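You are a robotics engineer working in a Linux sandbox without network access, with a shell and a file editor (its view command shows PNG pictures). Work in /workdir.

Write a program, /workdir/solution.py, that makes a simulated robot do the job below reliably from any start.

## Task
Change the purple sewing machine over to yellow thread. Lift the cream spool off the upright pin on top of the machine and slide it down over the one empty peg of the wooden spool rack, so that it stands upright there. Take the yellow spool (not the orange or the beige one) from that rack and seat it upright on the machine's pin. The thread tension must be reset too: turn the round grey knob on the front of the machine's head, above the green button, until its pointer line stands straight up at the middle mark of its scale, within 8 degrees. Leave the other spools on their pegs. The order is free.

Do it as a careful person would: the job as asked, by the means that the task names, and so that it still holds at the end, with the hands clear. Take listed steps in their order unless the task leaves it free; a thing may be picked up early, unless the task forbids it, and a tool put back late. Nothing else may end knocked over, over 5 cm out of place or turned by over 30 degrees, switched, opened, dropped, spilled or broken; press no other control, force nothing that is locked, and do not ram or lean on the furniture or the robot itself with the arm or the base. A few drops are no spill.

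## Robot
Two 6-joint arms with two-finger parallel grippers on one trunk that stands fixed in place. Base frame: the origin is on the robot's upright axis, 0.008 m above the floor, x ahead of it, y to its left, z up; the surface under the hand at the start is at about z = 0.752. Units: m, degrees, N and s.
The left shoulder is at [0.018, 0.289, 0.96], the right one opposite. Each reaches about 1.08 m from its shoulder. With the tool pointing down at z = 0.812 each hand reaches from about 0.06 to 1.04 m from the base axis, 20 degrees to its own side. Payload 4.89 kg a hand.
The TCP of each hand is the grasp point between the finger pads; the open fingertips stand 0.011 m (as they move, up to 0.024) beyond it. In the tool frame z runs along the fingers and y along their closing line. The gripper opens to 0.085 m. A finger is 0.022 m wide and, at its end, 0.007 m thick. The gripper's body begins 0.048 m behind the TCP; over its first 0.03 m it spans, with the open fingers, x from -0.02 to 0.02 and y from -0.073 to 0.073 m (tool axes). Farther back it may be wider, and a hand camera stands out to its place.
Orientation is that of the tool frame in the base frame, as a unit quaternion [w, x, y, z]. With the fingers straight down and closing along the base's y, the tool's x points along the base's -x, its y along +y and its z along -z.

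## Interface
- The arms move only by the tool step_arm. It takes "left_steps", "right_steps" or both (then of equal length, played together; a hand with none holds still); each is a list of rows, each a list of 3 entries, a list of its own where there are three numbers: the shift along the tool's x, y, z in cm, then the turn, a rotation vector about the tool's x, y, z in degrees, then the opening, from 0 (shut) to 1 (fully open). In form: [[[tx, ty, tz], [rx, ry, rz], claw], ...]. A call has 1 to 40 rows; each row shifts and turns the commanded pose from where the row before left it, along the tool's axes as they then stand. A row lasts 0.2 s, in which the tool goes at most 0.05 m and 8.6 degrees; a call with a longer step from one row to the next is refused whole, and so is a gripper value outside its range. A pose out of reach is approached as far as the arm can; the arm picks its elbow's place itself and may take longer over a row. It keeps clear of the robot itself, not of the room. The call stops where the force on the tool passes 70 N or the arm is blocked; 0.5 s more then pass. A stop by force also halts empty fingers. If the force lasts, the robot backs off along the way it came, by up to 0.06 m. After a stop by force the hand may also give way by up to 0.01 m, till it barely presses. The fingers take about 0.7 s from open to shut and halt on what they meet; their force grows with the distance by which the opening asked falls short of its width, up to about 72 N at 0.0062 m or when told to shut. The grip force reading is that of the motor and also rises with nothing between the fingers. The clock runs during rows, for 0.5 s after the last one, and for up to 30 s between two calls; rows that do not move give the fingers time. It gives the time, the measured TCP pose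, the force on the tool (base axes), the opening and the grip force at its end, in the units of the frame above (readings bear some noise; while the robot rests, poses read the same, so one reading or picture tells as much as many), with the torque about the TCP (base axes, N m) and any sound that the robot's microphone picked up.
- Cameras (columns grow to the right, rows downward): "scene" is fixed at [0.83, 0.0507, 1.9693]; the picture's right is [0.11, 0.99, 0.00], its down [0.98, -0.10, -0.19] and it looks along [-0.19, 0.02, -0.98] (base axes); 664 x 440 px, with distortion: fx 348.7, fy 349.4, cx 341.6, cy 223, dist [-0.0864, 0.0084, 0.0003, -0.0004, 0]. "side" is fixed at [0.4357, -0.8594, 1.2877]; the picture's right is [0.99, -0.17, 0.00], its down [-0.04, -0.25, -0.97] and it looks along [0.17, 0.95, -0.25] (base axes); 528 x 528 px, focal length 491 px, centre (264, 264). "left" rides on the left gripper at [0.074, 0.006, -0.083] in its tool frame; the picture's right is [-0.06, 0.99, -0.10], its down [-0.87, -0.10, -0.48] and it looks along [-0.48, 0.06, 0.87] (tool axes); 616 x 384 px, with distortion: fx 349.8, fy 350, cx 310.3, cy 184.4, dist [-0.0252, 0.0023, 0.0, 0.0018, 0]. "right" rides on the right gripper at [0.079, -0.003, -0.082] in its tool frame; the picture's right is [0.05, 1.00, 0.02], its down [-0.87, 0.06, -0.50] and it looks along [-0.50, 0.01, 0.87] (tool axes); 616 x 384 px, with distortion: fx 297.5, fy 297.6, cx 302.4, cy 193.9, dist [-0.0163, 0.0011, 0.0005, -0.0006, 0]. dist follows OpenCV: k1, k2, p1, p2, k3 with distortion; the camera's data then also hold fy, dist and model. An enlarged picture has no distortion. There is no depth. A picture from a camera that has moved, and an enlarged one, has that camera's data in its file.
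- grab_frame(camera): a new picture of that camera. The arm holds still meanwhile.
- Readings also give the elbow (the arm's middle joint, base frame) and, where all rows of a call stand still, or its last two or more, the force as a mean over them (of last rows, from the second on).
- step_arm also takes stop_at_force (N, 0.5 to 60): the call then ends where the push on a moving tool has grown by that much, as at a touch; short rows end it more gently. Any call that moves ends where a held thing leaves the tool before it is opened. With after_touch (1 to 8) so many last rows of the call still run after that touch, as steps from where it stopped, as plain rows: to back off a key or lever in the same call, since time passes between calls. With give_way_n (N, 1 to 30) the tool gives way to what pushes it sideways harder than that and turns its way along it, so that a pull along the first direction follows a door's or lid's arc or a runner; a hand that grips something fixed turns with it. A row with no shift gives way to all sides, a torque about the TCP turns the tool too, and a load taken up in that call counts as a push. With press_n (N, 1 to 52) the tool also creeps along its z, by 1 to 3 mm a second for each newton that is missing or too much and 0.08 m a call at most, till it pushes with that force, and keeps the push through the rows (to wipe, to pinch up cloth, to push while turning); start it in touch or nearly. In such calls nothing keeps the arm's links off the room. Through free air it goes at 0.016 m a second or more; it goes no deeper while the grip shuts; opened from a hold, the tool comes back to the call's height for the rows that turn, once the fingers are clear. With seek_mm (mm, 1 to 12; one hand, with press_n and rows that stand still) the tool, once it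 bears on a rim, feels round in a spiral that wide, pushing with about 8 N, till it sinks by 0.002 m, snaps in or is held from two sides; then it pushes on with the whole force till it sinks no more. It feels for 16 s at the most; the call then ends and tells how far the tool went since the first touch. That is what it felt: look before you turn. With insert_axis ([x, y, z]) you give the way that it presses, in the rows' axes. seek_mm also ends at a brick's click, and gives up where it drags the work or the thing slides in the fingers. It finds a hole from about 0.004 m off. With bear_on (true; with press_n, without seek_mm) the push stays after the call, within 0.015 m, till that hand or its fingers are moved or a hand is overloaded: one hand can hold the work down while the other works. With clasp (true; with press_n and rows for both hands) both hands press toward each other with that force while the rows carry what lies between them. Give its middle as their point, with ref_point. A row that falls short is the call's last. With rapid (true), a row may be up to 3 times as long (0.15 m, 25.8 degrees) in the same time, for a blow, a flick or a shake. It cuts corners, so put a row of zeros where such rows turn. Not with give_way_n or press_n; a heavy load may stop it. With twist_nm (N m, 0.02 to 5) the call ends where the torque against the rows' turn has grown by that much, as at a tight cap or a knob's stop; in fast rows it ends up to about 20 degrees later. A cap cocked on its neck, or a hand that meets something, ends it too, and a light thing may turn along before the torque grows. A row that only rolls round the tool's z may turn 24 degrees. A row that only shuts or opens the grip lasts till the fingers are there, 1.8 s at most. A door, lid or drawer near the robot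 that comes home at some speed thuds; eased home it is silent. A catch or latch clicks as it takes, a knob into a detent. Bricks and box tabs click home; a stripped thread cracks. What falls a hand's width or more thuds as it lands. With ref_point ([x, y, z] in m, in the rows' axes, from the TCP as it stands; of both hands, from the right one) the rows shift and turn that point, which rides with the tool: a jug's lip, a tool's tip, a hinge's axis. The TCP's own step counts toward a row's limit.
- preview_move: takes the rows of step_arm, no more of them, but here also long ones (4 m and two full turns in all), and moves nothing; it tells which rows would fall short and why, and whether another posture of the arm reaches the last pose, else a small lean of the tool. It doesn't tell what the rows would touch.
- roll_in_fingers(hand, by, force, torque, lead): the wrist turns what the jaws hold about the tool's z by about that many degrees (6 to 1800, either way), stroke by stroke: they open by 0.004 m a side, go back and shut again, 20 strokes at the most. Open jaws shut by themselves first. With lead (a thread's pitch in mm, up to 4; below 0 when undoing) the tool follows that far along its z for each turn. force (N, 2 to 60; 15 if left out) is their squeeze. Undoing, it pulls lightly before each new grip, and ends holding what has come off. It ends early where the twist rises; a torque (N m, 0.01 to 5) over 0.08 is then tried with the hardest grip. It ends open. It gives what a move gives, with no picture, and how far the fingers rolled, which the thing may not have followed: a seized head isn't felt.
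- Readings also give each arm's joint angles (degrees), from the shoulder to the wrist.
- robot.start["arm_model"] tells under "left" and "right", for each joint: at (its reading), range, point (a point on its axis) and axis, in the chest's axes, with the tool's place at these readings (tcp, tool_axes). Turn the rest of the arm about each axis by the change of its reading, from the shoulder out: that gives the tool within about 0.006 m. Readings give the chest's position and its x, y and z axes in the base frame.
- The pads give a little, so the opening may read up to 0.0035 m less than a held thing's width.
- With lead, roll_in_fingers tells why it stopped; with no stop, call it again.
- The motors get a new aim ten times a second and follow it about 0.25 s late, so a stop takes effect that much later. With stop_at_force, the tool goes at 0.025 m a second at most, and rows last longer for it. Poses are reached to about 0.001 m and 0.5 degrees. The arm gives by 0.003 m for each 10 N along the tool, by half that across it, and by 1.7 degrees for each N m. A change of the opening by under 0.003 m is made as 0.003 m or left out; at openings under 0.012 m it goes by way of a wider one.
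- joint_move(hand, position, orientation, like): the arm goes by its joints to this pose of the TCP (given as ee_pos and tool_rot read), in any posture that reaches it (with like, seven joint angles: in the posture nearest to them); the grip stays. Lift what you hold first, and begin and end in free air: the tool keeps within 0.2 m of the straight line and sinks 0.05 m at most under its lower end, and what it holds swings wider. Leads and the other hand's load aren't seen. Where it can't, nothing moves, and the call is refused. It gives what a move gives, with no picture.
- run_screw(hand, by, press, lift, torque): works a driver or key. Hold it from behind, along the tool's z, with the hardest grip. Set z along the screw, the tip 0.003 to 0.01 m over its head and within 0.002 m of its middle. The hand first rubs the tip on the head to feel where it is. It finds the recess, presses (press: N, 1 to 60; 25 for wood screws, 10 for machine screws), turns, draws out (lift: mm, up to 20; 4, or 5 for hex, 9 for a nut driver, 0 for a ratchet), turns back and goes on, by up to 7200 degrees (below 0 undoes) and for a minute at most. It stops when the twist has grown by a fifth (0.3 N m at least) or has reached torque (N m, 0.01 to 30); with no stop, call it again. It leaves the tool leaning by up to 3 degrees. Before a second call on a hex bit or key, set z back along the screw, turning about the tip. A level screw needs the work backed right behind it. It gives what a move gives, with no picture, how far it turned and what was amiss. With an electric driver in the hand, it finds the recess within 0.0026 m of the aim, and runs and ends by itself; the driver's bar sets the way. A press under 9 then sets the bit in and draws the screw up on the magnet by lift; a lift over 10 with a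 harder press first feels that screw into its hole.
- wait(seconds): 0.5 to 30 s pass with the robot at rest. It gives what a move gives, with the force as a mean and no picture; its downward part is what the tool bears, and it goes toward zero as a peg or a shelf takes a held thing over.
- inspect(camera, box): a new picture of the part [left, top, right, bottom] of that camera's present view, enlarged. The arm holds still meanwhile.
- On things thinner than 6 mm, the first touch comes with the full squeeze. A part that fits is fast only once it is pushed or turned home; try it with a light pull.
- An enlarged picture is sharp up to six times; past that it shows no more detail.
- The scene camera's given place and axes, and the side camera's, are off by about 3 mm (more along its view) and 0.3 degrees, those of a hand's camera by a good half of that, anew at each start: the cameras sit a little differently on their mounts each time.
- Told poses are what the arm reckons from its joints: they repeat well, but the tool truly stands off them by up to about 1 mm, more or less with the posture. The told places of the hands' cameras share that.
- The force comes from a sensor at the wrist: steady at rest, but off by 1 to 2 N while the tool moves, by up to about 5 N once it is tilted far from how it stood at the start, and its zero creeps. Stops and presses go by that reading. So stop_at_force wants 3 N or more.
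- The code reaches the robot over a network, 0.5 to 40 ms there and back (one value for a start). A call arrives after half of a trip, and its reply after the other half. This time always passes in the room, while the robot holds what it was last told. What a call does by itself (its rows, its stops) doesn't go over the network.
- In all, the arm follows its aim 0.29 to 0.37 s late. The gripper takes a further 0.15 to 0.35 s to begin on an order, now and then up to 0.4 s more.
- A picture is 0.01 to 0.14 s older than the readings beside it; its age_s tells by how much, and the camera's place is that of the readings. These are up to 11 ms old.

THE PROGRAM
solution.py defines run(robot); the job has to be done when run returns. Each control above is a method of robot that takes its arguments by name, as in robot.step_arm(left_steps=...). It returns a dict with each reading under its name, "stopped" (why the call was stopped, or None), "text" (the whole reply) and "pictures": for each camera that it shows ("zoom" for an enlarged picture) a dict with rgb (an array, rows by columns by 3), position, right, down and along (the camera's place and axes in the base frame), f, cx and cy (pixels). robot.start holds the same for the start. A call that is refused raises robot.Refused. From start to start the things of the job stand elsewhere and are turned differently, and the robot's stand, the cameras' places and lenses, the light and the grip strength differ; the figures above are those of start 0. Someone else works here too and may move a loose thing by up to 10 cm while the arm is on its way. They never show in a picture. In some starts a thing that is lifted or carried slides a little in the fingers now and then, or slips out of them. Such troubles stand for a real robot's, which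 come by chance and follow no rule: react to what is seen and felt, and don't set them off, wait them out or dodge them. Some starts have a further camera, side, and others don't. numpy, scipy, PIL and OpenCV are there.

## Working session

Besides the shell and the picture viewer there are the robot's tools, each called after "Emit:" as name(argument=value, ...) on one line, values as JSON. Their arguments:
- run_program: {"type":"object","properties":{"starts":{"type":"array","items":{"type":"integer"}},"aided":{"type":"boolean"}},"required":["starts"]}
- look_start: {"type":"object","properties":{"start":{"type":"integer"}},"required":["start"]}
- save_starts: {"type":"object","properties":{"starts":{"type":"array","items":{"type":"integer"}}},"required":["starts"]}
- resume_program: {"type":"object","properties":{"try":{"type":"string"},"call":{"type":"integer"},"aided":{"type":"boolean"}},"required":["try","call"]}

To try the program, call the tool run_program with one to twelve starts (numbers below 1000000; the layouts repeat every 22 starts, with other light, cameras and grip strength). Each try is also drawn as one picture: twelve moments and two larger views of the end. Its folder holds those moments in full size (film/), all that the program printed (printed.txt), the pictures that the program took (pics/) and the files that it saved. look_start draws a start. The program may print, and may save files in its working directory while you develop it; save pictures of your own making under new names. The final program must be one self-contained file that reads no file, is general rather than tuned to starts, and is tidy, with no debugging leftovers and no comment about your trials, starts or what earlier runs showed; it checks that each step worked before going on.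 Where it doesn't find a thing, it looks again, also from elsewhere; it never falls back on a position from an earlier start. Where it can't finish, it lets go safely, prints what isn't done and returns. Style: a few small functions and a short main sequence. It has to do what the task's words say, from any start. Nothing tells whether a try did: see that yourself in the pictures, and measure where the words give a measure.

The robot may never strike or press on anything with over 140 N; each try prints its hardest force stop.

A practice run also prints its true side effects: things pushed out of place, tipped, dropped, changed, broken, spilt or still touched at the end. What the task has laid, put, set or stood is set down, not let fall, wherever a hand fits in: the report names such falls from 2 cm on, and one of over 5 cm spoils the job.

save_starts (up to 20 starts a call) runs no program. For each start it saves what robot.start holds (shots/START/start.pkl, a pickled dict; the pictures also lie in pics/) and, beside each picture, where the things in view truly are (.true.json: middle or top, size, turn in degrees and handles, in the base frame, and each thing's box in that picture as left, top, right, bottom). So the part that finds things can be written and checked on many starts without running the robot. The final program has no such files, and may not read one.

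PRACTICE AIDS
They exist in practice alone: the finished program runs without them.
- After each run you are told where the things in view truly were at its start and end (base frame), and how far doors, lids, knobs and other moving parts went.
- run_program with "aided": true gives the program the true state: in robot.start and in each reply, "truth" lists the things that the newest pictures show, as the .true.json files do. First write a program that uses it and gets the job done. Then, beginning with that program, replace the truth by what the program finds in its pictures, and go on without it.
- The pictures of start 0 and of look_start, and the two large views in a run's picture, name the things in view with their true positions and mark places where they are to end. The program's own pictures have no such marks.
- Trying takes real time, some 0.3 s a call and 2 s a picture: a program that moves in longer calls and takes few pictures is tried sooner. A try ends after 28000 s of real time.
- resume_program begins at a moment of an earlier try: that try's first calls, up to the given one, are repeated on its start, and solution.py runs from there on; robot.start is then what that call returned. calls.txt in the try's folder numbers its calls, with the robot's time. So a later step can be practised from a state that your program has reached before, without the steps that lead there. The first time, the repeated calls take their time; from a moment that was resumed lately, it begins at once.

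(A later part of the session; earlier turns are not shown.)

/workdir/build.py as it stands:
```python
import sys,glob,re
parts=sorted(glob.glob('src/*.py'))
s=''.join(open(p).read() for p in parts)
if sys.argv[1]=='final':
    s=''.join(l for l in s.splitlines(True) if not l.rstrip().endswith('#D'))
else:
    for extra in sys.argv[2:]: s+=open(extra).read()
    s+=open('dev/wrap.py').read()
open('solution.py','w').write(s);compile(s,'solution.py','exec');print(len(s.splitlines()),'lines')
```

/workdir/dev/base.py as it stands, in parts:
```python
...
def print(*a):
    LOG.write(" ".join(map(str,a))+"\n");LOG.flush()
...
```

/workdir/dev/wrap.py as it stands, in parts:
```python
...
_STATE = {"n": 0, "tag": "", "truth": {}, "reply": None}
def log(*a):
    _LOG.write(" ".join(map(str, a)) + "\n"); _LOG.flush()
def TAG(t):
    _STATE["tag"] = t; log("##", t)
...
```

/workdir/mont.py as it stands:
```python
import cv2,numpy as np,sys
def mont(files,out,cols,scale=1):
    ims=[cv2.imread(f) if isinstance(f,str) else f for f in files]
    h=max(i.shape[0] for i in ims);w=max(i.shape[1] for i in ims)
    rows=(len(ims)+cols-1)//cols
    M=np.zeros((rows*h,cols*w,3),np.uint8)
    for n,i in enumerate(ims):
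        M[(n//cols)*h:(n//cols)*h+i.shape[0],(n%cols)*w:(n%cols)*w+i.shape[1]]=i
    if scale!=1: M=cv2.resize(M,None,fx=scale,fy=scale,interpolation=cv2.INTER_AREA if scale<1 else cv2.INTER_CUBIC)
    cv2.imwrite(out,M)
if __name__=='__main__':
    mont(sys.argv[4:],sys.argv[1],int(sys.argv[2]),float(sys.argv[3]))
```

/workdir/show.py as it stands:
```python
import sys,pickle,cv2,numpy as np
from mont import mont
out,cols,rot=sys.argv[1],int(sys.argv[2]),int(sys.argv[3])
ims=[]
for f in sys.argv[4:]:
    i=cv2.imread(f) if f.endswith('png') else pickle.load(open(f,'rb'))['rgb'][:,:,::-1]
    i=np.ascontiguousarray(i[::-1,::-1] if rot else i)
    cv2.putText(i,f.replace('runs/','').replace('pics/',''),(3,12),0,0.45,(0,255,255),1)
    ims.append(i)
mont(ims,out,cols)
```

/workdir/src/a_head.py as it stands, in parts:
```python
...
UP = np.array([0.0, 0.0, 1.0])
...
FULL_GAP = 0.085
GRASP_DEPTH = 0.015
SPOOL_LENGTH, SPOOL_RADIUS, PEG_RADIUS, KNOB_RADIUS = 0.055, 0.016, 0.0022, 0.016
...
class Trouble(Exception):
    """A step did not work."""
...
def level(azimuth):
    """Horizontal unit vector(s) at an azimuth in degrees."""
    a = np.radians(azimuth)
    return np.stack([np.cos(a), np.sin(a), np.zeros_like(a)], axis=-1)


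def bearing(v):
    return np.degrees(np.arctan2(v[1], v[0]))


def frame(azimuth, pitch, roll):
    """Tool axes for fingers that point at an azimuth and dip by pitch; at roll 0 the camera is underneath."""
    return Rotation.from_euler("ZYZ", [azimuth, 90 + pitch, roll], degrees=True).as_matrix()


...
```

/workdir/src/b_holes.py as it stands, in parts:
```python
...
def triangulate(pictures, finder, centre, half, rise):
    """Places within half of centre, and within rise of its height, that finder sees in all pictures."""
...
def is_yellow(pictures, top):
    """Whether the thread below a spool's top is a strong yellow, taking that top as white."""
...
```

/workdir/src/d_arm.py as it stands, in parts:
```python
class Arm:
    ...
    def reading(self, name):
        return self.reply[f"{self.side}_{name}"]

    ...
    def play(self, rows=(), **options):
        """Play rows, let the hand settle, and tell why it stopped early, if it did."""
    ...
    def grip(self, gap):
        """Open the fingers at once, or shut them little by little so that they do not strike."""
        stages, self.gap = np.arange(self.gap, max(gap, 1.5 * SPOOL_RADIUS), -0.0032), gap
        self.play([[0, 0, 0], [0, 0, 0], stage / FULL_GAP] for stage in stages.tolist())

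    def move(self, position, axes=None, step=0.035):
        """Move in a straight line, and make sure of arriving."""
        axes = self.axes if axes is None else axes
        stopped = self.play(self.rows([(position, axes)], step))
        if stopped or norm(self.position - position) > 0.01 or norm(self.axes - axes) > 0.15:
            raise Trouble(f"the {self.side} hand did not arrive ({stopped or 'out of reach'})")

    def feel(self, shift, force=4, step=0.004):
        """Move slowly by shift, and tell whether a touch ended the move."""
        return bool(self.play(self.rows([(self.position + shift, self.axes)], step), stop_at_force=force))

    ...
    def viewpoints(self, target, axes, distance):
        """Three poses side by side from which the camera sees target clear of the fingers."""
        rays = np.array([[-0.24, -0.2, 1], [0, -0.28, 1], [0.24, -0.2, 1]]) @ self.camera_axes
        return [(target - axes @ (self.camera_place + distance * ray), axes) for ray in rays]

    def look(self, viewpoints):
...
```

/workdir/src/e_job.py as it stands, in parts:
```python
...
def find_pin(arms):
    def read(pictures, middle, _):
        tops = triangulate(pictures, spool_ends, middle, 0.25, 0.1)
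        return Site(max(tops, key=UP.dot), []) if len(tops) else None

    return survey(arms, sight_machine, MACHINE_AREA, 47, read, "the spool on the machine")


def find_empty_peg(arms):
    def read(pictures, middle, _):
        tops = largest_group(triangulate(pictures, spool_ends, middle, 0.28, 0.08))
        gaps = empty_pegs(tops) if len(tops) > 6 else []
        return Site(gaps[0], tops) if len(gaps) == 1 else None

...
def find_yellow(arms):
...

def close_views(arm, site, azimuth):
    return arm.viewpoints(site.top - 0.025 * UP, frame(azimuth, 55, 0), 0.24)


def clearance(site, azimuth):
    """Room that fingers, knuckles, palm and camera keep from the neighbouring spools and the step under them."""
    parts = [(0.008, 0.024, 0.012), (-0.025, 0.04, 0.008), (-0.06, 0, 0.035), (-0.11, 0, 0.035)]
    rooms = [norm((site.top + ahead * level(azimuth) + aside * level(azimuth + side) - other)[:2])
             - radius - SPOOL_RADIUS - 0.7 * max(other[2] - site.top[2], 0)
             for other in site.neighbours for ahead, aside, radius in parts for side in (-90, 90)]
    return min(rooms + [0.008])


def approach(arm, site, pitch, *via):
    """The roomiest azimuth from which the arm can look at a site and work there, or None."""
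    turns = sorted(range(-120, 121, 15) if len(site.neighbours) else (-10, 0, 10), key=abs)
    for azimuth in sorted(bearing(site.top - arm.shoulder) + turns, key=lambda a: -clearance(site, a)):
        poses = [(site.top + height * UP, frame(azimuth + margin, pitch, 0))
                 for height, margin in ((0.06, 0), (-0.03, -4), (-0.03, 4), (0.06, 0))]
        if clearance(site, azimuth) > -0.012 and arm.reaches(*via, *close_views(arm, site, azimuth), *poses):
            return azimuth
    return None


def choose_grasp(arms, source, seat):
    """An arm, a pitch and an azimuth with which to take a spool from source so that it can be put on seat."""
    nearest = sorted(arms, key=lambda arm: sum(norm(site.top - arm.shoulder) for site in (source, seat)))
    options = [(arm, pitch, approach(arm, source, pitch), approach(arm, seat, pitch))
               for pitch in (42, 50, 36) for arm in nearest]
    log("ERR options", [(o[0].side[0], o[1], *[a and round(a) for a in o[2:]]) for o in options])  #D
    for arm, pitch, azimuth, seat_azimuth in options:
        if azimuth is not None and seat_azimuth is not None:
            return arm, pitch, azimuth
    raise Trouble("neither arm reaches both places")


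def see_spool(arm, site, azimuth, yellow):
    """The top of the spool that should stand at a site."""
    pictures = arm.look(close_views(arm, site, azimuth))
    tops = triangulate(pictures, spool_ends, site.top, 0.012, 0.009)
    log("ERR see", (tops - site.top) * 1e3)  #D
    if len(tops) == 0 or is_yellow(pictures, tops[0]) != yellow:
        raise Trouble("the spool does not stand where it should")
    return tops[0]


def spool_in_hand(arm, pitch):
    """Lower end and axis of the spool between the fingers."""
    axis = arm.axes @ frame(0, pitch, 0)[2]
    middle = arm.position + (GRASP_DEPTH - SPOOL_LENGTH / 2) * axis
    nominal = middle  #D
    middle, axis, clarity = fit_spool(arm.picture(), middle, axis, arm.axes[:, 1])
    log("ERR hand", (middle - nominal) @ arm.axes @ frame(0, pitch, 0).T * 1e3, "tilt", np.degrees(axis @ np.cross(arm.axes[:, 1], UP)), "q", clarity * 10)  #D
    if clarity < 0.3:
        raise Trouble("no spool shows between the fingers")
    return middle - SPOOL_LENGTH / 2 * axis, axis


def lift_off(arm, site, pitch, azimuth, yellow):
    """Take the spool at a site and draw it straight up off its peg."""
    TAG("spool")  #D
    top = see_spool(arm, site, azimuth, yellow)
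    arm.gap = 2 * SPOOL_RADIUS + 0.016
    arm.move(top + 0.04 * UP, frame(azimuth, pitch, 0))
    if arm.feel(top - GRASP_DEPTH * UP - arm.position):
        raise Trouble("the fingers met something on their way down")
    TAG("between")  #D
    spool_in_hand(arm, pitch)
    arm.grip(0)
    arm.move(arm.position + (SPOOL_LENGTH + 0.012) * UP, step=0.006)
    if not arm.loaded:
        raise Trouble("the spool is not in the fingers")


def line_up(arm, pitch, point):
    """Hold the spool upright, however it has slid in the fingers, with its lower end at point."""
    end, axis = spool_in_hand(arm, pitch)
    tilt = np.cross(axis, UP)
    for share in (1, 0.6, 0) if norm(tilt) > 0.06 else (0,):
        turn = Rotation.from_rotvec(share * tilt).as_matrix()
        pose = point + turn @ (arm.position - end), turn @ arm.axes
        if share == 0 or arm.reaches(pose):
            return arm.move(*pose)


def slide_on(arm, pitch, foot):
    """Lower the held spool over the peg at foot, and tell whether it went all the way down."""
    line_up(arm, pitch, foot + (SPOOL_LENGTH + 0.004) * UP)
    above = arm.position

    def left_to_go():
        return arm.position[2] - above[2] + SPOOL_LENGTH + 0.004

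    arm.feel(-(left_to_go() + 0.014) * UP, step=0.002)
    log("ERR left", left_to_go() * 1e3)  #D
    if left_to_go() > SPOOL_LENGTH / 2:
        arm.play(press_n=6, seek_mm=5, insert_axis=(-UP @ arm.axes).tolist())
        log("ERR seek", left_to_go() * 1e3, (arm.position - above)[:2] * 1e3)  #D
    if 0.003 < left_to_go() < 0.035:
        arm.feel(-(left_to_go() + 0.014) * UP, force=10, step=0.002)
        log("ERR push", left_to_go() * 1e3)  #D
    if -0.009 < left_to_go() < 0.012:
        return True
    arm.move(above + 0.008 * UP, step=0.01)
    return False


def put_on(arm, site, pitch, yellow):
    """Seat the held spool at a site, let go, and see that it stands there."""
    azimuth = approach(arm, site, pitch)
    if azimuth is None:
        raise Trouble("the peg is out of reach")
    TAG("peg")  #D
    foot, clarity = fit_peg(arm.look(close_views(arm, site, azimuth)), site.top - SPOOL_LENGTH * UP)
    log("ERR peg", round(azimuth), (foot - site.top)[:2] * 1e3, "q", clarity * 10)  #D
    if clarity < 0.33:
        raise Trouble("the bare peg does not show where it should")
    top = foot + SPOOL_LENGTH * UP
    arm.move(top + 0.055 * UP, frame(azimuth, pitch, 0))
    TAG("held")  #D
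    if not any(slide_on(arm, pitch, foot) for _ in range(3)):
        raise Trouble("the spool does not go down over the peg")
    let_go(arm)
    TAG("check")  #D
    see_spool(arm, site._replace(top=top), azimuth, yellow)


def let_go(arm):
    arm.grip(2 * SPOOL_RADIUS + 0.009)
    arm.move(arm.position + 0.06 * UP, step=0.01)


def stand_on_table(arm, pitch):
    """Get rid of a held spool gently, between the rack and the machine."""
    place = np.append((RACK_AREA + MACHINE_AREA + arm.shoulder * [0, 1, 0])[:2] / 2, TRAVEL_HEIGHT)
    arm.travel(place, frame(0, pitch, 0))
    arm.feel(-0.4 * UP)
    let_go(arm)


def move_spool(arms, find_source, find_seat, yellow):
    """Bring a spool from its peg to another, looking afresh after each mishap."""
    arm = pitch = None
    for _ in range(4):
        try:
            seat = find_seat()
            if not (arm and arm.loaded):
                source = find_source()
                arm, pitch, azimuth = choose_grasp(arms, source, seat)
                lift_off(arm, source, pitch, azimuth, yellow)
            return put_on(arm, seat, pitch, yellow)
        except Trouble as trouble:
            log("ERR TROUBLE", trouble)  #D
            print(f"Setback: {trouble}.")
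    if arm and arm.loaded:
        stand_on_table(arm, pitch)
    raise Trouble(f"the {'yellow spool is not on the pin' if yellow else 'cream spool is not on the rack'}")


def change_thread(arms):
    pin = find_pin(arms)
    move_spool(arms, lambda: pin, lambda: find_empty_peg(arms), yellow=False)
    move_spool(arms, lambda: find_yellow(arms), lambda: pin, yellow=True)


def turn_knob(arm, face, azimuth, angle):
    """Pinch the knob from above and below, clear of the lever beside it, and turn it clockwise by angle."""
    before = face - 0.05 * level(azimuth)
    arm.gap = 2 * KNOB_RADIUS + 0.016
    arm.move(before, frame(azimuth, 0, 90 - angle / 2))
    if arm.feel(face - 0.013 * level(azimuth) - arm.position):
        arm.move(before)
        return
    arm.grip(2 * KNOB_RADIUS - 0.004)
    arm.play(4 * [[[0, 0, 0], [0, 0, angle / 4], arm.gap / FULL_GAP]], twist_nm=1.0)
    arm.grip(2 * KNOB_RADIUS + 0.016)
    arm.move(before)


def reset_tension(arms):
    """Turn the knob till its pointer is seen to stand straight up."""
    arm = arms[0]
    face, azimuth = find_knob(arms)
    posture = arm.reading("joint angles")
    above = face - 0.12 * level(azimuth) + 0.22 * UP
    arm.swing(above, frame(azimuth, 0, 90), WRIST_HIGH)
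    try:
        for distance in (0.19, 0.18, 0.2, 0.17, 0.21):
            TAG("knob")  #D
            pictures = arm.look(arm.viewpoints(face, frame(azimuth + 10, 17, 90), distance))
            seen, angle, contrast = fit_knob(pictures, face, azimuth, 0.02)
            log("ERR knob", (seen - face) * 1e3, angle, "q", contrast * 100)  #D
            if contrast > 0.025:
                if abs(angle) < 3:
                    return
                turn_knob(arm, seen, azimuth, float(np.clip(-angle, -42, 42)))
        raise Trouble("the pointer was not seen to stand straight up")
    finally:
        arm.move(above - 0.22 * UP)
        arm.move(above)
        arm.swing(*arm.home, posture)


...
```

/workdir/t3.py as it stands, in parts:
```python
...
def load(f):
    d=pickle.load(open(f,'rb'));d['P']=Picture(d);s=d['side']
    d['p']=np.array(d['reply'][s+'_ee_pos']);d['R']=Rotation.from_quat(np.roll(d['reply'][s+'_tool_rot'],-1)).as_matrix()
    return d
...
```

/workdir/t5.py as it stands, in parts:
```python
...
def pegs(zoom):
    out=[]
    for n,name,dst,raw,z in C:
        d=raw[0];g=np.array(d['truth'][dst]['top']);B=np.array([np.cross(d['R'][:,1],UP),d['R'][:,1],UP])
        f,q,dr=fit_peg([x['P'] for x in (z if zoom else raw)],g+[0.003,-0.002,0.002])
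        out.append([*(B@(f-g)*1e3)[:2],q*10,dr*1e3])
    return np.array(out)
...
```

```bash
cd /workdir && python show.py my/a.png 2 1 runs/011_start1027/p018*.pkl runs/011_start1033/p018*.pkl runs/011_start1027/p008*.pkl runs/011_start1033/p008*.pkl; ls runs/011_start1027/film runs/011_start1033/film | tr '\n' ' '; cat t3.py | head -20
```

```text
runs/011_start1027/film: 00_0s.png 01_14s.png 02_27s.png 03_48s.png 04_67s.png 05_85s.png 06_93s.png 07_111s.png 08_135s.png 09_160s.png 10_191s.png 11_219s.png  runs/011_start1033/film: 00_0s.png 01_13s.png 02_26s.png 03_39s.png 04_61s.png 05_83s.png 06_95s.png 07_115s.png 08_139s.png 09_160s.png 10_191s.png 11_217s.png exec(open('src/a_head.py').read()+open('src/b_holes.py').read()+open('src/c_fits.py').read())
import pickle,glob,time,sys
from mont import mont
np.set_printoptions(precision=1,suppress=True,linewidth=200)
P=dict(w=0.0035,sat=0.3,strat='rand1bin',pop=40,it=100)
PEG_RADIUS,SPOOL_RADIUS,THREAD_RADIUS,SPOOL_LENGTH,FLANGE=0.0023,0.016,0.0152,0.055,0.002
def load(f):
    d=pickle.load(open(f,'rb'));d['P']=Picture(d);s=d['side']
    d['p']=np.array(d['reply'][s+'_ee_pos']);d['R']=Rotation.from_quat(np.roll(d['reply'][s+'_tool_rot'],-1)).as_matrix()
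    return d
def draw(d,c,up,Z=3):
    p=d['P'];im=cv2.resize(np.uint8(255*(d['rgb'][:,:,::-1]/255)**0.6),None,fx=Z,fy=Z,interpolation=cv2.INTER_CUBIC)
    a=unit(np.cross(up,p.eye-c));f=np.cross(a,up);t=np.linspace(-1.57,1.57,13)[:,None]
    pts=[c+h*up+SPOOL_RADIUS*(np.sin(t)*a+np.cos(t)*f) for h in (-SPOOL_LENGTH/2,-SPOOL_LENGTH/2+FLANGE,SPOOL_LENGTH/2-FLANGE,SPOOL_LENGTH/2)]+[c+t*0.014*up+s*THREAD_RADIUS*a for s in (-1,1)]
    for u,v in p.project(np.vstack(pts))*Z: cv2.circle(im,(int(u),int(v)),1,(0,0,255),-1)
    u=int(p.project(c)[0]*Z)
    return im[-1:-260*Z:-1,u+70*Z:u-70*Z:-1]
if __name__=='__main__':
    ims=[]
    for r in sorted(glob.glob('runs/009*')):
```

View /workdir/my/a.png

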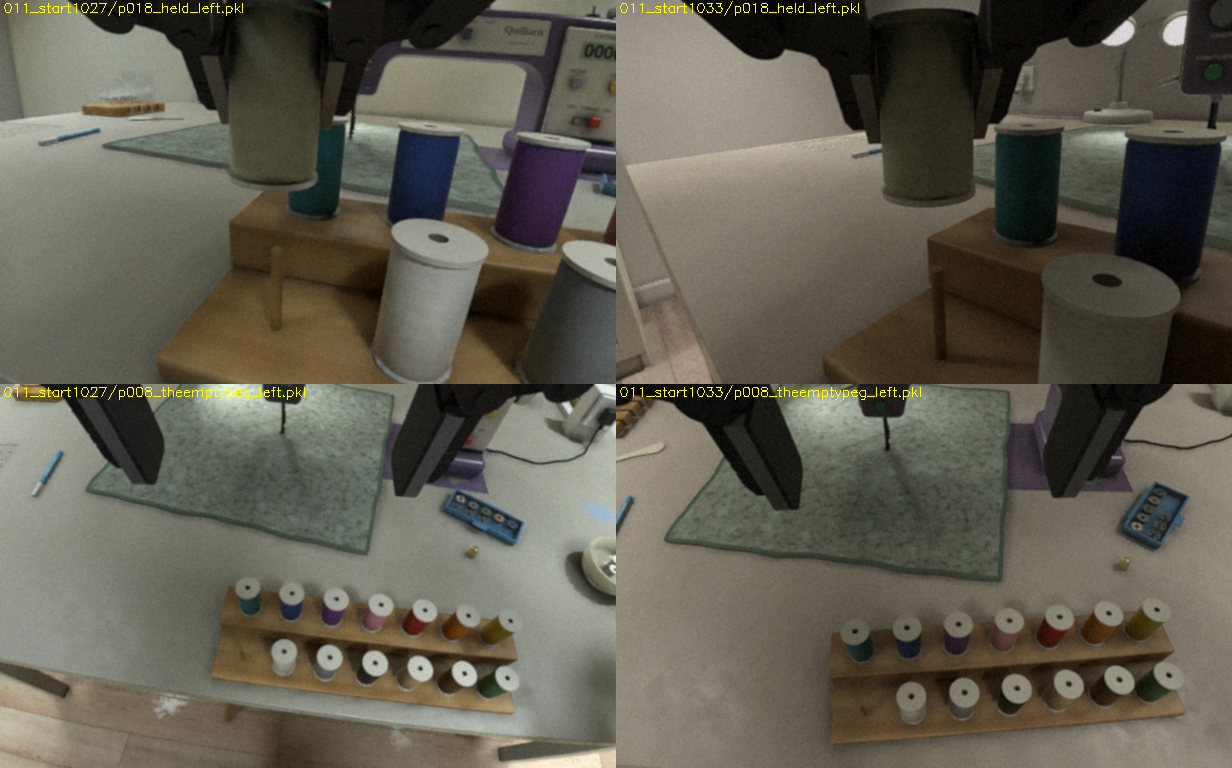

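```bash
cd /workdir && n=$(grep -n "## peg" runs/011_start1027/log.txt | head -1 | cut -d: -f1); sed -n "$((n-12)),$((n))p" runs/011_start1027/log.txt | cut -c1-170; cat kin.py; ls dev; grep -h "^preview" runs/011*/log.txt | sed 's/[0-9.]\+/N/g' | cut -c1-130 | sort | uniq -c | sort -rn | head
```

```text
step_arm left {} t 44.3 [0.9205, -0.0006, 1.1079] F [4.0, 1.1, 1.8] gap 0.0485 q [17.9, 47.3, 0.0, 50.5, 146.0, 89.7, 0.0] None | ["left joints allow a turn about the too
step_arm left {'stop_at_force': 4} t 48.2 [0.9213, -0.0006, 1.0521] F [3.5, 1.2, 2.4] gap 0.0485 q [17.9, 49.4, 0.0, 55.1, 152.7, 89.7, 0.0] None | ["left joints allow a 
## between
pic p014_between_left.pkl
ERR hand [ 0.3073 -0.0965  1.1164] tilt 1.6926549116251592 q 5.369123816490173
step_arm left {} t 51.6 [0.9212, -0.0014, 1.0522] F [3.3, 1.6, 2.1] gap 0.0293 q [18.0, 49.4, 0.0, 55.1, 152.7, 89.6, 0.0] None | ["left joints allow a turn about the too
step_arm left {} t 55.1 [0.9218, -0.0009, 1.1194] F [4.1, 1.3, 1.4] gap 0.0293 q [17.9, 47.3, 0.0, 48.8, 144.3, 89.6, 0.0] None | ["left joints allow a turn about the too
preview left left hand would fall short: row 9, 14 (row 9: the arm would meet the robot's body; short by 0.009 m and 0.0 degrees; another posture of the arm reache
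preview left left hand would fall short: row 9, 10, 12, 13, 14, 15, 16 (row 9: the arm would meet the robot's body; short by 0.01 m and 0.0 degrees; no clear postu
preview left left hand would fall short: row 12, 13, 14, 15, 16 (row 12: the arm would meet the robot's body; short by 0.048 m and 6.0 degrees; another posture of 
preview left left hand would fall short: row 12, 13, 14, 15, 16 (row 12: the arm would meet the robot's body; short by 0.041 m and 5.0 degrees; another posture of 
preview left every row is in reach
## peg
import numpy as np, pickle, json
from scipy.spatial.transform import Rotation as Rot
from scipy.optimize import least_squares
d=pickle.load(open('shots/0/start.pkl','rb'))
AM=d['arm_model'];CH=np.array(d['chest position'])
def fk(hand,q,pts=False):
    m=AM[hand];R=np.eye(3);t=np.zeros(3);P=[]
    for a,p,q0,qi in zip(m['axis'],m['point'],m['at'],q):
        P.append(R@p+t+CH)
        r=Rot.from_rotvec(np.array(a)*np.radians(qi-q0)).as_matrix()
        t=t+R@(p-r@p);R=R@r
    out=R@m['tcp']+t+CH,R@np.array(m['tool_axes']).T
    return (*out,np.array(P)) if pts else out
def ik(hand,p,R,seed):
    m=AM[hand];idx=[0,1,3,4,5,6];rg=np.array(m['range'])[idx]
    def f(x):
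        q=np.zeros(7);q[idx]=x
        a,b=fk(hand,q)
        return np.r_[a-p,0.3*Rot.from_matrix(b@R.T).as_rotvec()]
    s=least_squares(f,np.clip(np.array(seed,float)[idx],rg[:,0]+1,rg[:,1]-1),bounds=(rg[:,0],rg[:,1]),max_nfev=60)
    q=np.zeros(7);q[idx]=s.x
    return q,np.linalg.norm(s.fun)
def ori(az,pitch,camup):
    az,pitch=np.radians([az,pitch])
    z=np.array([np.cos(az)*np.cos(pitch),np.sin(az)*np.cos(pitch),-np.sin(pitch)])
    y=np.array([-np.sin(az),np.cos(az),0])*(-1 if camup else 1)
    return np.c_[np.cross(y,z),y,z]
def allik(hand,p,R):
    out=[]
    for q4 in (0,90,180,250):
      for q5 in (90,-90):
        for q6 in (-120,0,120):
            q,e=ik(hand,p,R,[10,30,0,70,q4,q5,q6])
            if e<1e-4 and not any(np.abs(q-o).max()<2 for o in out): out.append(q)
    return out
if __name__=='__main__':
    np.set_printoptions(precision=2,suppress=True,linewidth=200)
    for name,p in (('pinfar',[0.994,0.03,1.11]),('pinnear',[0.84,-0.08,1.04]),('peg',[0.33,0.1,0.805]),('peg2',[0.33,0.39,0.805])):
      for pitch in (0,20,35,50):
        for cu in (0,1):
            az=np.degrees(np.arctan2(p[1]-0.29,p[0]-0.03))
            for q in allik('left',np.array(p),ori(az,pitch,cu)):
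                print(name,pitch,cu,round(az),q.round(0),fk('left',q,1)[2][3:6].round(2).tolist())
base.py
e1.py
e2.py
e3.py
e4.py
e5.py
wrap.py
    123 preview right every row is in reach
     88 preview left every row is in reach
     25 preview left left hand would fall short: row N, N, N, N, N, N, N, N, N, N, N (row N: joint N at its end (N is at the shoulder); sh
     22 preview left left hand would fall short: row N, N, N, N, N, N, N, N (row N: joint N at its end (N is at the shoulder); short by N 
     16 preview left left hand would fall short: row N, N, N, N, N, N, N, N, N, N (row N: joint N at its end (N is at the shoulder); short
     11 preview right right hand would fall short: row N, N, N, N, N, N, N, N, N, N, N (row N: the arm would meet the other arm; short by 
     11 preview left left hand would fall short: row N, N, N, N, N, N (row N: joint N at its end (N is at the shoulder); short by N m and 
     10 preview left left hand would fall short: row N, N, N, N, N, N, N, N, N, N (row N: the arm would meet the robot's body; short by N 
     10 preview left left hand would fall short: row N, N, N (row N: joint N at its end (N is at the shoulder); short by N m and N degrees
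      9 preview right right hand would fall short: row N, N, N, N, N, N, N, N, N, N, N, N (row N: the arm would meet the other arm; short 
```

```bash
cd /workdir && python - <<'E'
import json,glob,numpy as np,os
rows=[]
for s in sorted(int(x) for x in os.listdir('shots') if x.isdigit()):
    seen={}
    for f in glob.glob(f'shots/{s}/pics/*.true.json'):
        d=json.load(open(f))
        for t in (d['things'] if isinstance(d,dict) else d):
            seen[t['name']]=t
    try:
        g=lambda n:np.array(seen[n].get('centre') or seen[n].get('top'))
        p=g('free rack peg');y=g('yellow thread spool');o=g('red thread spool')
        az=np.degrees(np.arctan2(*(o-y)[1::-1]))-90
        rows.append((s%22,s,p,y,az,np.linalg.norm(o-y)/2))
    except Exception as e: print(s,e)
last=None
for r in sorted(rows,key=lambda r:r[:2]):
    if r[0]!=last: print('\nL',r[0],'az %.0f'%r[4],'yel',r[3][:2].round(2),end=' ')
    last=r[0];print('%d:(%.2f,%.2f,s%.0f)'%(r[1],*r[2][:2],r[5]*1e3),end=' ')
E
```

```text
0 'red thread spool'
2 'red thread spool'
4 'red thread spool'
7 'red thread spool'
8 'red thread spool'
9 'red thread spool'
10 'red thread spool'
13 'red thread spool'
14 'red thread spool'
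15 'red thread spool'
16 'red thread spool'
17 'red thread spool'
21 'red thread spool'
23 'red thread spool'
24 'red thread spool'
25 'red thread spool'
27 'red thread spool'
28 'red thread spool'
29 'red thread spool'
30 'red thread spool'
31 'red thread spool'
32 'red thread spool'
34 'red thread spool'
36 'red thread spool'
37 'red thread spool'
38 'red thread spool'
39 'red thread spool'
100 'red thread spool'
200 'red thread spool'
300 'red thread spool'
500 'red thread spool'
750 'red thread spool'
1026 'red thread spool'
1027 'red thread spool'
1028 'red thread spool'
1029 'red thread spool'
1030 'red thread spool'
1031 'red thread spool'
5001 'red thread spool'
77003 'red thread spool'
234567 'red thread spool'
456789 'red thread spool'
567890 'red thread spool'
789012 'red thread spool'
890123 'red thread spool'
901234 'red thread spool'
999999 'red thread spool'

L 0 az 0 yel [ 0.5  -0.13] 22:(0.43,0.22,s58) 
L 1 az 6 yel [ 0.59 -0.18] 1:(0.48,0.16,s58) 
L 3 az 8 yel [ 0.46 -0.37] 3:(0.34,-0.04,s58) 678901:(0.34,-0.04,s58) 
L 4 az -7 yel [ 0.44 -0.35] 26:(0.42,0.00,s58) 400:(0.42,0.00,s58) 20002:(0.42,0.00,s58) 
L 5 az -5 yel [ 0.51 -0.27] 5:(0.48,0.09,s58) 
L 6 az -7 yel [ 0.44 -0.39] 6:(0.41,-0.04,s58) 
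L 10 az 18 yel [ 0.51 -0.17] 1000:(0.34,0.14,s58) 
L 11 az 4 yel [ 0.52 -0.04] 11:(0.43,0.30,s58) 33:(0.43,0.30,s58) 
L 12 az -6 yel [ 0.4  -0.24] 12:(0.37,0.11,s58) 
L 13 az -2 yel [ 0.54 -0.19] 35:(0.49,0.16,s58) 
L 14 az 9 yel [ 0.5  -0.32] 123456:(0.37,0.01,s58) 345678:(0.37,0.01,s58) 
L 18 az -6 yel [ 0.55 -0.38] 18:(0.51,-0.02,s58) 
L 19 az 12 yel [ 0.57 -0.32] 19:(0.43,0.01,s58) 
L 20 az -4 yel [ 0.49 -0.2 ] 20:(0.45,0.15,s58) 1032:(0.45,0.15,s58) 
L 21 az 11 yel [ 0.47 -0.06] 1033:(0.34,0.27,s58) 
```

```bash
cd /workdir && python - <<'E'
import re
p='src/e_job.py';s=open(p).read()
def rep(a,b):
    global s
    assert s.count(a)==1,a
    s=s.replace(a,b)
rep('''def close_views(arm, site, azimuth):
    return arm.viewpoints(site.top - 0.025 * UP, frame(azimuth, 55, 0), 0.24)
''','''def close_views(arm, site, azimuth, pitch=57):
    return arm.viewpoints(site.top - 0.025 * UP, frame(azimuth, pitch, 0), 0.24)


def holding(top, azimuth, pitch):
    """The pose in which the fingertips hold an upright spool just below its top."""
    axes = frame(azimuth, pitch, 0)
    return top - GRASP_DEPTH * UP - GRASP_REACH * axes[:, 2], axes
''')
rep('[(0.008, 0.024, 0.012), (-0.025, 0.04, 0.008), (-0.06, 0, 0.035), (-0.11, 0, 0.035)]','[(0.003, 0.024, 0.012), (-0.033, 0.04, 0.008), (-0.07, 0, 0.035), (-0.12, 0, 0.035)]')
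rep('''        poses = [(site.top + height * UP, frame(azimuth + margin, pitch, 0))
                 for height, margin in ((0.06, 0), (-0.03, -4), (-0.03, 4), (0.06, 0))]''','''        poses = [holding(site.top + height * UP, azimuth + margin, pitch)
                 for height, margin in ((0.075, 0), (-0.015, -4), (-0.015, 4), (0.075, 0))]''')
rep('for pitch in (42, 50, 36) for arm','for pitch in (50, 43, 36) for arm')
rep('''    pictures = arm.look(close_views(arm, site, azimuth))
    tops = triangulate(pictures, spool_ends, site.top, 0.012, 0.009)
    log("ERR see", (tops - site.top) * 1e3)  #D
    if len(tops) == 0 or is_yellow(pictures, tops[0]) != yellow:
        raise Trouble("the spool does not stand where it should")
    return tops[0]
''','''    for pitch in (57, 66):
        pictures = arm.look(close_views(arm, site, azimuth, pitch))
        tops = triangulate(pictures, spool_ends, site.top, 0.014, 0.009)
        log("ERR see", (tops - site.top) * 1e3)  #D
        if len(tops) and is_yellow(pictures, tops[0]) == yellow:
            return tops[0]
    raise Trouble("the spool does not stand where it should")
''')
rep('middle = arm.position + (GRASP_DEPTH','middle = arm.position + GRASP_REACH * arm.axes[:, 2] + (GRASP_DEPTH')
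rep('''    arm.move(top + 0.04 * UP, frame(azimuth, pitch, 0))
    if arm.feel(top - GRASP_DEPTH * UP - arm.position):''','''    arm.move(*holding(top + 0.05 * UP, azimuth, pitch))
    if arm.feel(holding(top, azimuth, pitch)[0] - arm.position):''')
rep('arm.move(top + 0.055 * UP, frame(azimuth, pitch, 0))','arm.move(*holding(top + 0.07 * UP, azimuth, pitch))')
rep('''    tilt = np.cross(axis, UP)
''','''    _STATE["off"] = lambda e=(end - arm.position) @ arm.axes: ((arm.position + arm.axes @ e - point) @ frame(bearing(arm.axes[:, 2]), -90, 0))[:2] * 1e3  #D
    tilt = np.cross(axis, UP)
''')
rep('''    above = arm.position

''','''    above = arm.position
    log("ERR above", _STATE["off"]())  #D

''')
rep('log("ERR left", left_to_go() * 1e3)','log("ERR left", left_to_go() * 1e3, _STATE["off"]())')
rep('(arm.position - above)[:2] * 1e3)','_STATE["off"]())')
a=s.index('def turn_knob');b=s.index('def reset_tension')
s=s[:a]+'''def turn_knob(arm, face, azimuth, angle):
    """Pinch the knob from above and below, clear of the lever on its right, and turn it clockwise by angle."""
    ahead, aside = level(azimuth), np.array([0.004, 0, 0])
    first, last = (frame(azimuth, 0, 90 + share * angle) for share in (-0.5, 0.5))
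    arm.gap = 2 * KNOB_RADIUS + 0.016
    arm.move(face - 0.04 * ahead + first @ aside, first)
    arm.feel(0.045 * ahead, step=0.002)
    log("ERR touch", (arm.position - face) @ ahead * 1e3)  #D
    arm.move(arm.position - 0.005 * ahead)
    arm.grip(2 * KNOB_RADIUS - 0.004)
    log("ERR pinch", (arm.position - face) @ ahead * 1e3, arm.reading("finger_gap") * 1e3)  #D
    if abs(arm.reading("finger_gap") - 2 * KNOB_RADIUS) < 0.003:
        arm.play(arm.rows([(arm.position + (last - first) @ aside, last)], 0.035), twist_nm=1.0)
    arm.grip(2 * KNOB_RADIUS + 0.012)
    arm.move(arm.position - 0.04 * ahead)


'''+s[b:]
rep('''    let_go(arm)
    TAG("check")''','''    withdraw(arm, let_go=True)
    TAG("check")''')
rep('''def let_go(arm):
    arm.grip(2 * SPOOL_RADIUS + 0.009)
    arm.move(arm.position + 0.06 * UP, step=0.01)
''','''def withdraw(arm, let_go):
    """Lift the hand straight up, clear of spools and pegs."""
    if let_go:
        arm.grip(max(arm.gap, 2 * SPOOL_RADIUS + 0.009))
    arm.play(arm.rows([(arm.position + 0.06 * UP, arm.axes)], 0.01))
''')
rep('''    arm.feel(-0.4 * UP)
    let_go(arm)''','''    arm.feel(-0.4 * UP)
    withdraw(arm, let_go=True)''')
rep('''    """Bring a spool from its peg to another, looking afresh after each mishap."""
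    arm = pitch = None''','''    """Bring a spool to another peg, looking afresh after each mishap, and return the site that it came from."""
    arm = pitch = source = None''')
rep('seat = find_seat()','seat = find_seat(arms)')
rep('source = find_source()','source = find_source(arms)')
rep('''            return put_on(arm, seat, pitch, yellow)
''','''            put_on(arm, seat, pitch, yellow)
            return source
''')
rep('''            print(f"Setback: {trouble}.")
''','''            print(f"Setback: {trouble}.")
            if arm:
                withdraw(arm, let_go=not arm.loaded)
''')
rep('''    pin = find_pin(arms)
    move_spool(arms, lambda: pin, lambda: find_empty_peg(arms), yellow=False)
    move_spool(arms, lambda: find_yellow(arms), lambda: pin, yellow=True)''','''    pin = move_spool(arms, find_pin, find_empty_peg, yellow=False)
    move_spool(arms, find_yellow, lambda _: pin, yellow=True)''')
open(p,'w').write(s)
p='src/a_head.py';s=open(p).read()
rep('GRASP_DEPTH = 0.015','GRASP_DEPTH, GRASP_REACH = 0.015, 0.01')
open(p,'w').write(s)
E
python build.py dev
```

```text
727 lines
```

Emit:
run_program(starts=[1026,1027,1033,1021,1022])

```text
start 1026: the program ran to its end; ended at 213 s after 168 calls; force stops 0; side effects: none; picture: runs/013_start1026/film.png
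truly, at the start (base frame, m): cream thread spool middle [0.867, 0.043, 1.038], turned -84.0 degrees; free rack peg top [0.373, 0.012, 0.776], turned -80.0 degrees; yellow thread spool middle [0.498, -0.32, 0.834], turned 174.0 degrees; spool pin top [0.867, 0.043, 1.01], turned -84.0 degrees; tension dial middle [0.79, 0.244, 0.952], turned to -38.0 degrees (shut -40.0, open 40.0); teal thread spool middle [0.44, 0.023, 0.834], turned 179.0 degrees
truly, at the end (base frame, m): cream thread spool middle [0.373, 0.012, 0.804], turned -92.0 degrees; free rack peg top [0.373, 0.012, 0.776], turned -80.0 degrees; yellow thread spool middle [0.866, 0.043, 1.038], turned 90.0 degrees; spool pin top [0.867, 0.043, 1.01], turned -84.0 degrees; tension dial middle [0.79, 0.244, 0.952], turned to -0.4 degrees (shut -40.0, open 40.0); spent reel middle [0.634, -0.53, 0.787], turned -124.0 degrees; marker cap middle [0.523, 0.686, 0.769], turned -76.0 degrees; scrap bowl middle [0.638, -0.518, 0.788], turned -124.0 degrees; spent reel middle [0.645, -0.507, 0.787], turned -124.0 degrees; fabric marker middle [0.576, 0.7, 0.769], turned -76.0 degrees
truly, parts that move: tension dial turns from -40 (shut) to 40 (open) degrees: -38 at the start, -38 to -0.3 on the way, -0.4 at the end; speed control slides from -32 (shut) to 32 (open) mm: 0 at the start, 0 to 0 on the way, 0 at the end; needle button slides from 0 (shut) to 3 (open) mm: -0 at the start, -0 to -0 on the way, -0 at the end; winder spindle turns from 0 (shut) to 360 (open) degrees: 0 at the start, 0 to 0 on the way, 0 at the end; bobbin winder lever turns from 0 (shut) to 35 (open) degrees: 0 at the start, 0 to 0 on the way, 0 at the end; thread take-up slides from -2 (shut) to 36 (open) mm: -0 at the start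, -0 to -0 on the way, -0 at the end; hand wheel turns from 0 (shut) to 360 (open) degrees: 0 at the start, 0 to 0 on the way, 0 at the end; needle light button slides from 0 (shut) to 3 (open) mm: -0 at the start, -0 to -0 on the way, -0 at the end

start 1027: the program ran to its end; ended at 220 s after 194 calls; force stops 0; side effects: none; picture: runs/013_start1027/film.png
truly, at the start (base frame, m): cream thread spool middle [0.918, -0.002, 1.042], turned -91.0 degrees; free rack peg top [0.365, 0.194, 0.78], turned -91.0 degrees; yellow thread spool middle [0.429, -0.155, 0.838], turned -72.0 degrees; spool pin top [0.918, -0.002, 1.014], turned -91.0 degrees; tension dial middle [0.865, 0.206, 0.956], turned to -38.0 degrees (shut -40.0, open 40.0)
truly, at the end (base frame, m): cream thread spool middle [0.363, 0.193, 0.808], turned -52.0 degrees; free rack peg top [0.364, 0.194, 0.78], turned -90.0 degrees; yellow thread spool middle [0.918, -0.003, 1.042], turned -137.0 degrees; spool pin top [0.918, -0.002, 1.014], turned -91.0 degrees; tension dial middle [0.865, 0.206, 0.956], turned to -0.2 degrees (shut -40.0, open 40.0); spent reel middle [0.615, -0.454, 0.79], turned -43.0 degrees; scrap bowl middle [0.602, -0.448, 0.792], turned -43.0 degrees; spent reel middle [0.591, -0.438, 0.79], turned -43.0 degrees; marker cap middle [0.651, 0.677, 0.773], turned -83.0 degrees
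truly, parts that move: tension dial turns from -40 (shut) to 40 (open) degrees: -38 at the start, -38.1 to -0.2 on the way, -0.2 at the end; speed control slides from -32 (shut) to 32 (open) mm: 0 at the start, 0 to 0 on the way, 0 at the end; needle button slides from 0 (shut) to 3 (open) mm: -0 at the start, -0 to -0 on the way, -0 at the end; winder spindle turns from 0 (shut) to 360 (open) degrees: 0 at the start, 0 to 0 on the way, 0 at the end; bobbin winder lever turns from 0 (shut) to 35 (open) degrees: 0 at the start, 0 to 0 on the way, 0 at the end; thread take-up slides from -2 (shut) to 36 (open) mm: -0 at the start, -0 to -0 on the way, -0 at the end; reset button slides from 0 (shut) to 3 (open) mm: -0 at the start, -0 to -0 on the way, -0 at the end; hand wheel turns from 0 (shut) to 360 (open) degrees: 0 at the start, 0 to 0 on the way, 0 at the end

start 1033: the program ran to its end; ended at 166 s after 313 calls; force stops 0; side effects: none; picture: runs/013_start1033/film.png
truly, at the start (base frame, m): cream thread spool middle [0.896, 0.128, 1.039], turned -85.0 degrees; free rack peg top [0.336, 0.266, 0.778], turned -78.0 degrees; yellow thread spool middle [0.473, -0.061, 0.835], turned -163.0 degrees; spool pin top [0.896, 0.128, 1.012], turned -85.0 degrees; tension dial middle [0.819, 0.329, 0.954], turned to -38.0 degrees (shut -40.0, open 40.0); orange thread spool middle [0.461, -0.004, 0.835], turned 6.0 degrees; red thread spool middle [0.45, 0.053, 0.835], turned -31.0 degrees; pink thread spool middle [0.438, 0.11, 0.835], turned -68.0 degrees; brown thread spool middle [0.395, -0.018, 0.805], turned 107.0 degrees; green thread spool middle [0.407, -0.074, 0.805], turned 144.0 degrees
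truly, at the end (base frame, m): cream thread spool middle [0.896, 0.128, 1.039], turned -85.0 degrees; free rack peg top [0.336, 0.266, 0.778], turned -78.0 degrees; yellow thread spool middle [0.473, -0.061, 0.835], turned -163.0 degrees; spool pin top [0.896, 0.128, 1.012], turned -85.0 degrees; tension dial middle [0.819, 0.329, 0.954], turned to -2.8 degrees (shut -40.0, open 40.0); marker cap middle [0.552, 0.771, 0.77], turned -77.0 degrees
truly, parts that move: tension dial turns from -40 (shut) to 40 (open) degrees: -38 at the start, -38 to -2.8 on the way, -2.8 at the end; speed control slides from -32 (shut) to 32 (open) mm: 0 at the start, 0 to 0 on the way, 0 at the end; needle button slides from 0 (shut) to 3 (open) mm: -0 at the start, -0 to -0 on the way, -0 at the end; winder spindle turns from 0 (shut) to 360 (open) degrees: 0 at the start, 0 to 0 on the way, 0 at the end; bobbin winder lever turns from 0 (shut) to 35 (open) degrees: 0 at the start, 0 to 0 on the way, 0 at the end; thread take-up slides from -2 (shut) to 36 (open) mm: -0 at the start, -0 to -0 on the way, -0 at the end; hand wheel turns from 0 (shut) to 360 (open) degrees: 0 at the start, 0 to 0 on the way, 0 at the end; reset button slides from 0 (shut) to 3 (open) mm: -0 at the start, -0 to -0 on the way, -0 at the end
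Setback: neither arm reaches both places.
Setback: neither arm reaches both places.
Setback: neither arm reaches both places.
Setback: neither arm reaches both places.
Not done: changing the thread; the cream spool is not on the rack.

start 1021: the program ran to its end; ended at 164 s after 313 calls; force stops 0; side effects: none; picture: runs/013_start1021/film.png
truly, at the start (base frame, m): cream thread spool middle [0.88, 0.126, 1.042], turned -83.0 degrees; free rack peg top [0.326, 0.389, 0.78], turned -73.0 degrees; yellow thread spool middle [0.495, 0.077, 0.838], turned 128.0 degrees; spool pin top [0.88, 0.126, 1.014], turned -83.0 degrees; tension dial middle [0.798, 0.325, 0.956], turned to -38.0 degrees (shut -40.0, open 40.0); orange thread spool middle [0.478, 0.133, 0.838], turned 11.0 degrees; green thread spool middle [0.43, 0.057, 0.808], turned 149.0 degrees; brown thread spool middle [0.413, 0.112, 0.808], turned 112.0 degrees; blue thread spool middle [0.408, 0.354, 0.838], turned -137.0 degrees; red thread spool middle [0.46, 0.188, 0.838], turned -26.0 degrees; teal thread spool middle [0.39, 0.409, 0.838], turned -174.0 degrees; purple thread spool middle [0.425, 0.298, 0.838], turned -100.0 degrees
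truly, at the end (base frame, m): cream thread spool middle [0.88, 0.126, 1.042], turned -83.0 degrees; free rack peg top [0.326, 0.389, 0.78], turned -73.0 degrees; yellow thread spool middle [0.495, 0.077, 0.838], turned 128.0 degrees; spool pin top [0.88, 0.126, 1.014], turned -83.0 degrees; tension dial middle [0.798, 0.325, 0.956], turned to -0.8 degrees (shut -40.0, open 40.0); teal thread spool middle [0.39, 0.409, 0.838], turned -174.0 degrees; blue thread spool middle [0.408, 0.354, 0.838], turned -137.0 degrees; marker cap middle [0.521, 0.761, 0.773], turned -75.0 degrees; fabric marker middle [0.574, 0.776, 0.773], turned -75.0 degrees
truly, parts that move: tension dial turns from -40 (shut) to 40 (open) degrees: -38 at the start, -38.1 to -0.8 on the way, -0.8 at the end; speed control slides from -32 (shut) to 32 (open) mm: 0 at the start, 0 to 0 on the way, 0 at the end; needle button slides from 0 (shut) to 3 (open) mm: -0 at the start, -0 to -0 on the way, -0 at the end; winder spindle turns from 0 (shut) to 360 (open) degrees: 0 at the start, 0 to 0 on the way, 0 at the end; bobbin winder lever turns from 0 (shut) to 35 (open) degrees: 0 at the start, 0 to 0 on the way, 0 at the end; hand wheel turns from 0 (shut) to 360 (open) degrees: 0 at the start, 0 to 0 on the way, 0 at the end; reset button slides from 0 (shut) to 3 (open) mm: -0 at the start, -0 to -0 on the way, -0 at the end; thread take-up slides from -2 (shut) to 36 (open) mm: -0 at the start, -0 to -0 on the way, -0 at the end
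Setback: neither arm reaches both places.
Setback: neither arm reaches both places.
Setback: neither arm reaches both places.
Setback: neither arm reaches both places.
Not done: changing the thread; the cream spool is not on the rack.

start 1022: the program ran to its end; ended at 281 s after 219 calls; force stops 0; side effects: none; picture: runs/013_start1022/film.png
truly, at the start (base frame, m): cream thread spool middle [0.874, 0.141, 1.025], turned -84.0 degrees; free rack peg top [0.343, 0.145, 0.764], turned -72.0 degrees; yellow thread spool middle [0.514, -0.166, 0.821], turned 69.0 degrees; spool pin top [0.874, 0.141, 0.998], turned -84.0 degrees; tension dial middle [0.794, 0.34, 0.94], turned to -38.0 degrees (shut -40.0, open 40.0); orange thread spool middle [0.497, -0.11, 0.821], turned 12.0 degrees; red thread spool middle [0.479, -0.055, 0.821], turned -25.0 degrees; pink thread spool middle [0.461, 0.0, 0.821], turned -62.0 degrees; brown thread spool middle [0.432, -0.131, 0.791], turned 113.0 degrees; green thread spool middle [0.45, -0.187, 0.791], turned 150.0 degrees; beige thread spool middle [0.414, -0.076, 0.791], turned 76.0 degrees; purple thread spool middle [0.443, 0.055, 0.821], turned -99.0 degrees; black thread spool middle [0.396, -0.021, 0.791], turned 39.0 degrees
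truly, at the end (base frame, m): cream thread spool middle [0.341, 0.143, 0.791], turned -48.0 degrees; free rack peg top [0.341, 0.144, 0.764], turned -72.0 degrees; yellow thread spool middle [0.873, 0.14, 1.025], turned 1.0 degrees; spool pin top [0.874, 0.141, 0.998], turned -84.0 degrees; tension dial middle [0.794, 0.34, 0.94], turned to -0.5 degrees (shut -40.0, open 40.0)
truly, parts that move: tension dial turns from -40 (shut) to 40 (open) degrees: -38 at the start, -38 to -0.5 on the way, -0.5 at the end; speed control slides from -32 (shut) to 32 (open) mm: 0 at the start, 0 to 0 on the way, 0 at the end; needle button slides from 0 (shut) to 3 (open) mm: -0 at the start, -0 to -0 on the way, -0 at the end; winder spindle turns from 0 (shut) to 360 (open) degrees: 0 at the start, 0 to 0 on the way, 0 at the end; bobbin winder lever turns from 0 (shut) to 35 (open) degrees: 0 at the start, 0 to 0 on the way, 0 at the end; thread take-up slides from -2 (shut) to 36 (open) mm: -0 at the start, -0 to -0 on the way, -0 at the end; reset button slides from 0 (shut) to 3 (open) mm: -0 at the start, -0 to -0 on the way, -0 at the end; hand wheel turns from 0 (shut) to 360 (open) degrees: 0 at the start, 0 to 0 on the way, 0 at the end
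Setback: the spool does not go down over the peg.
```

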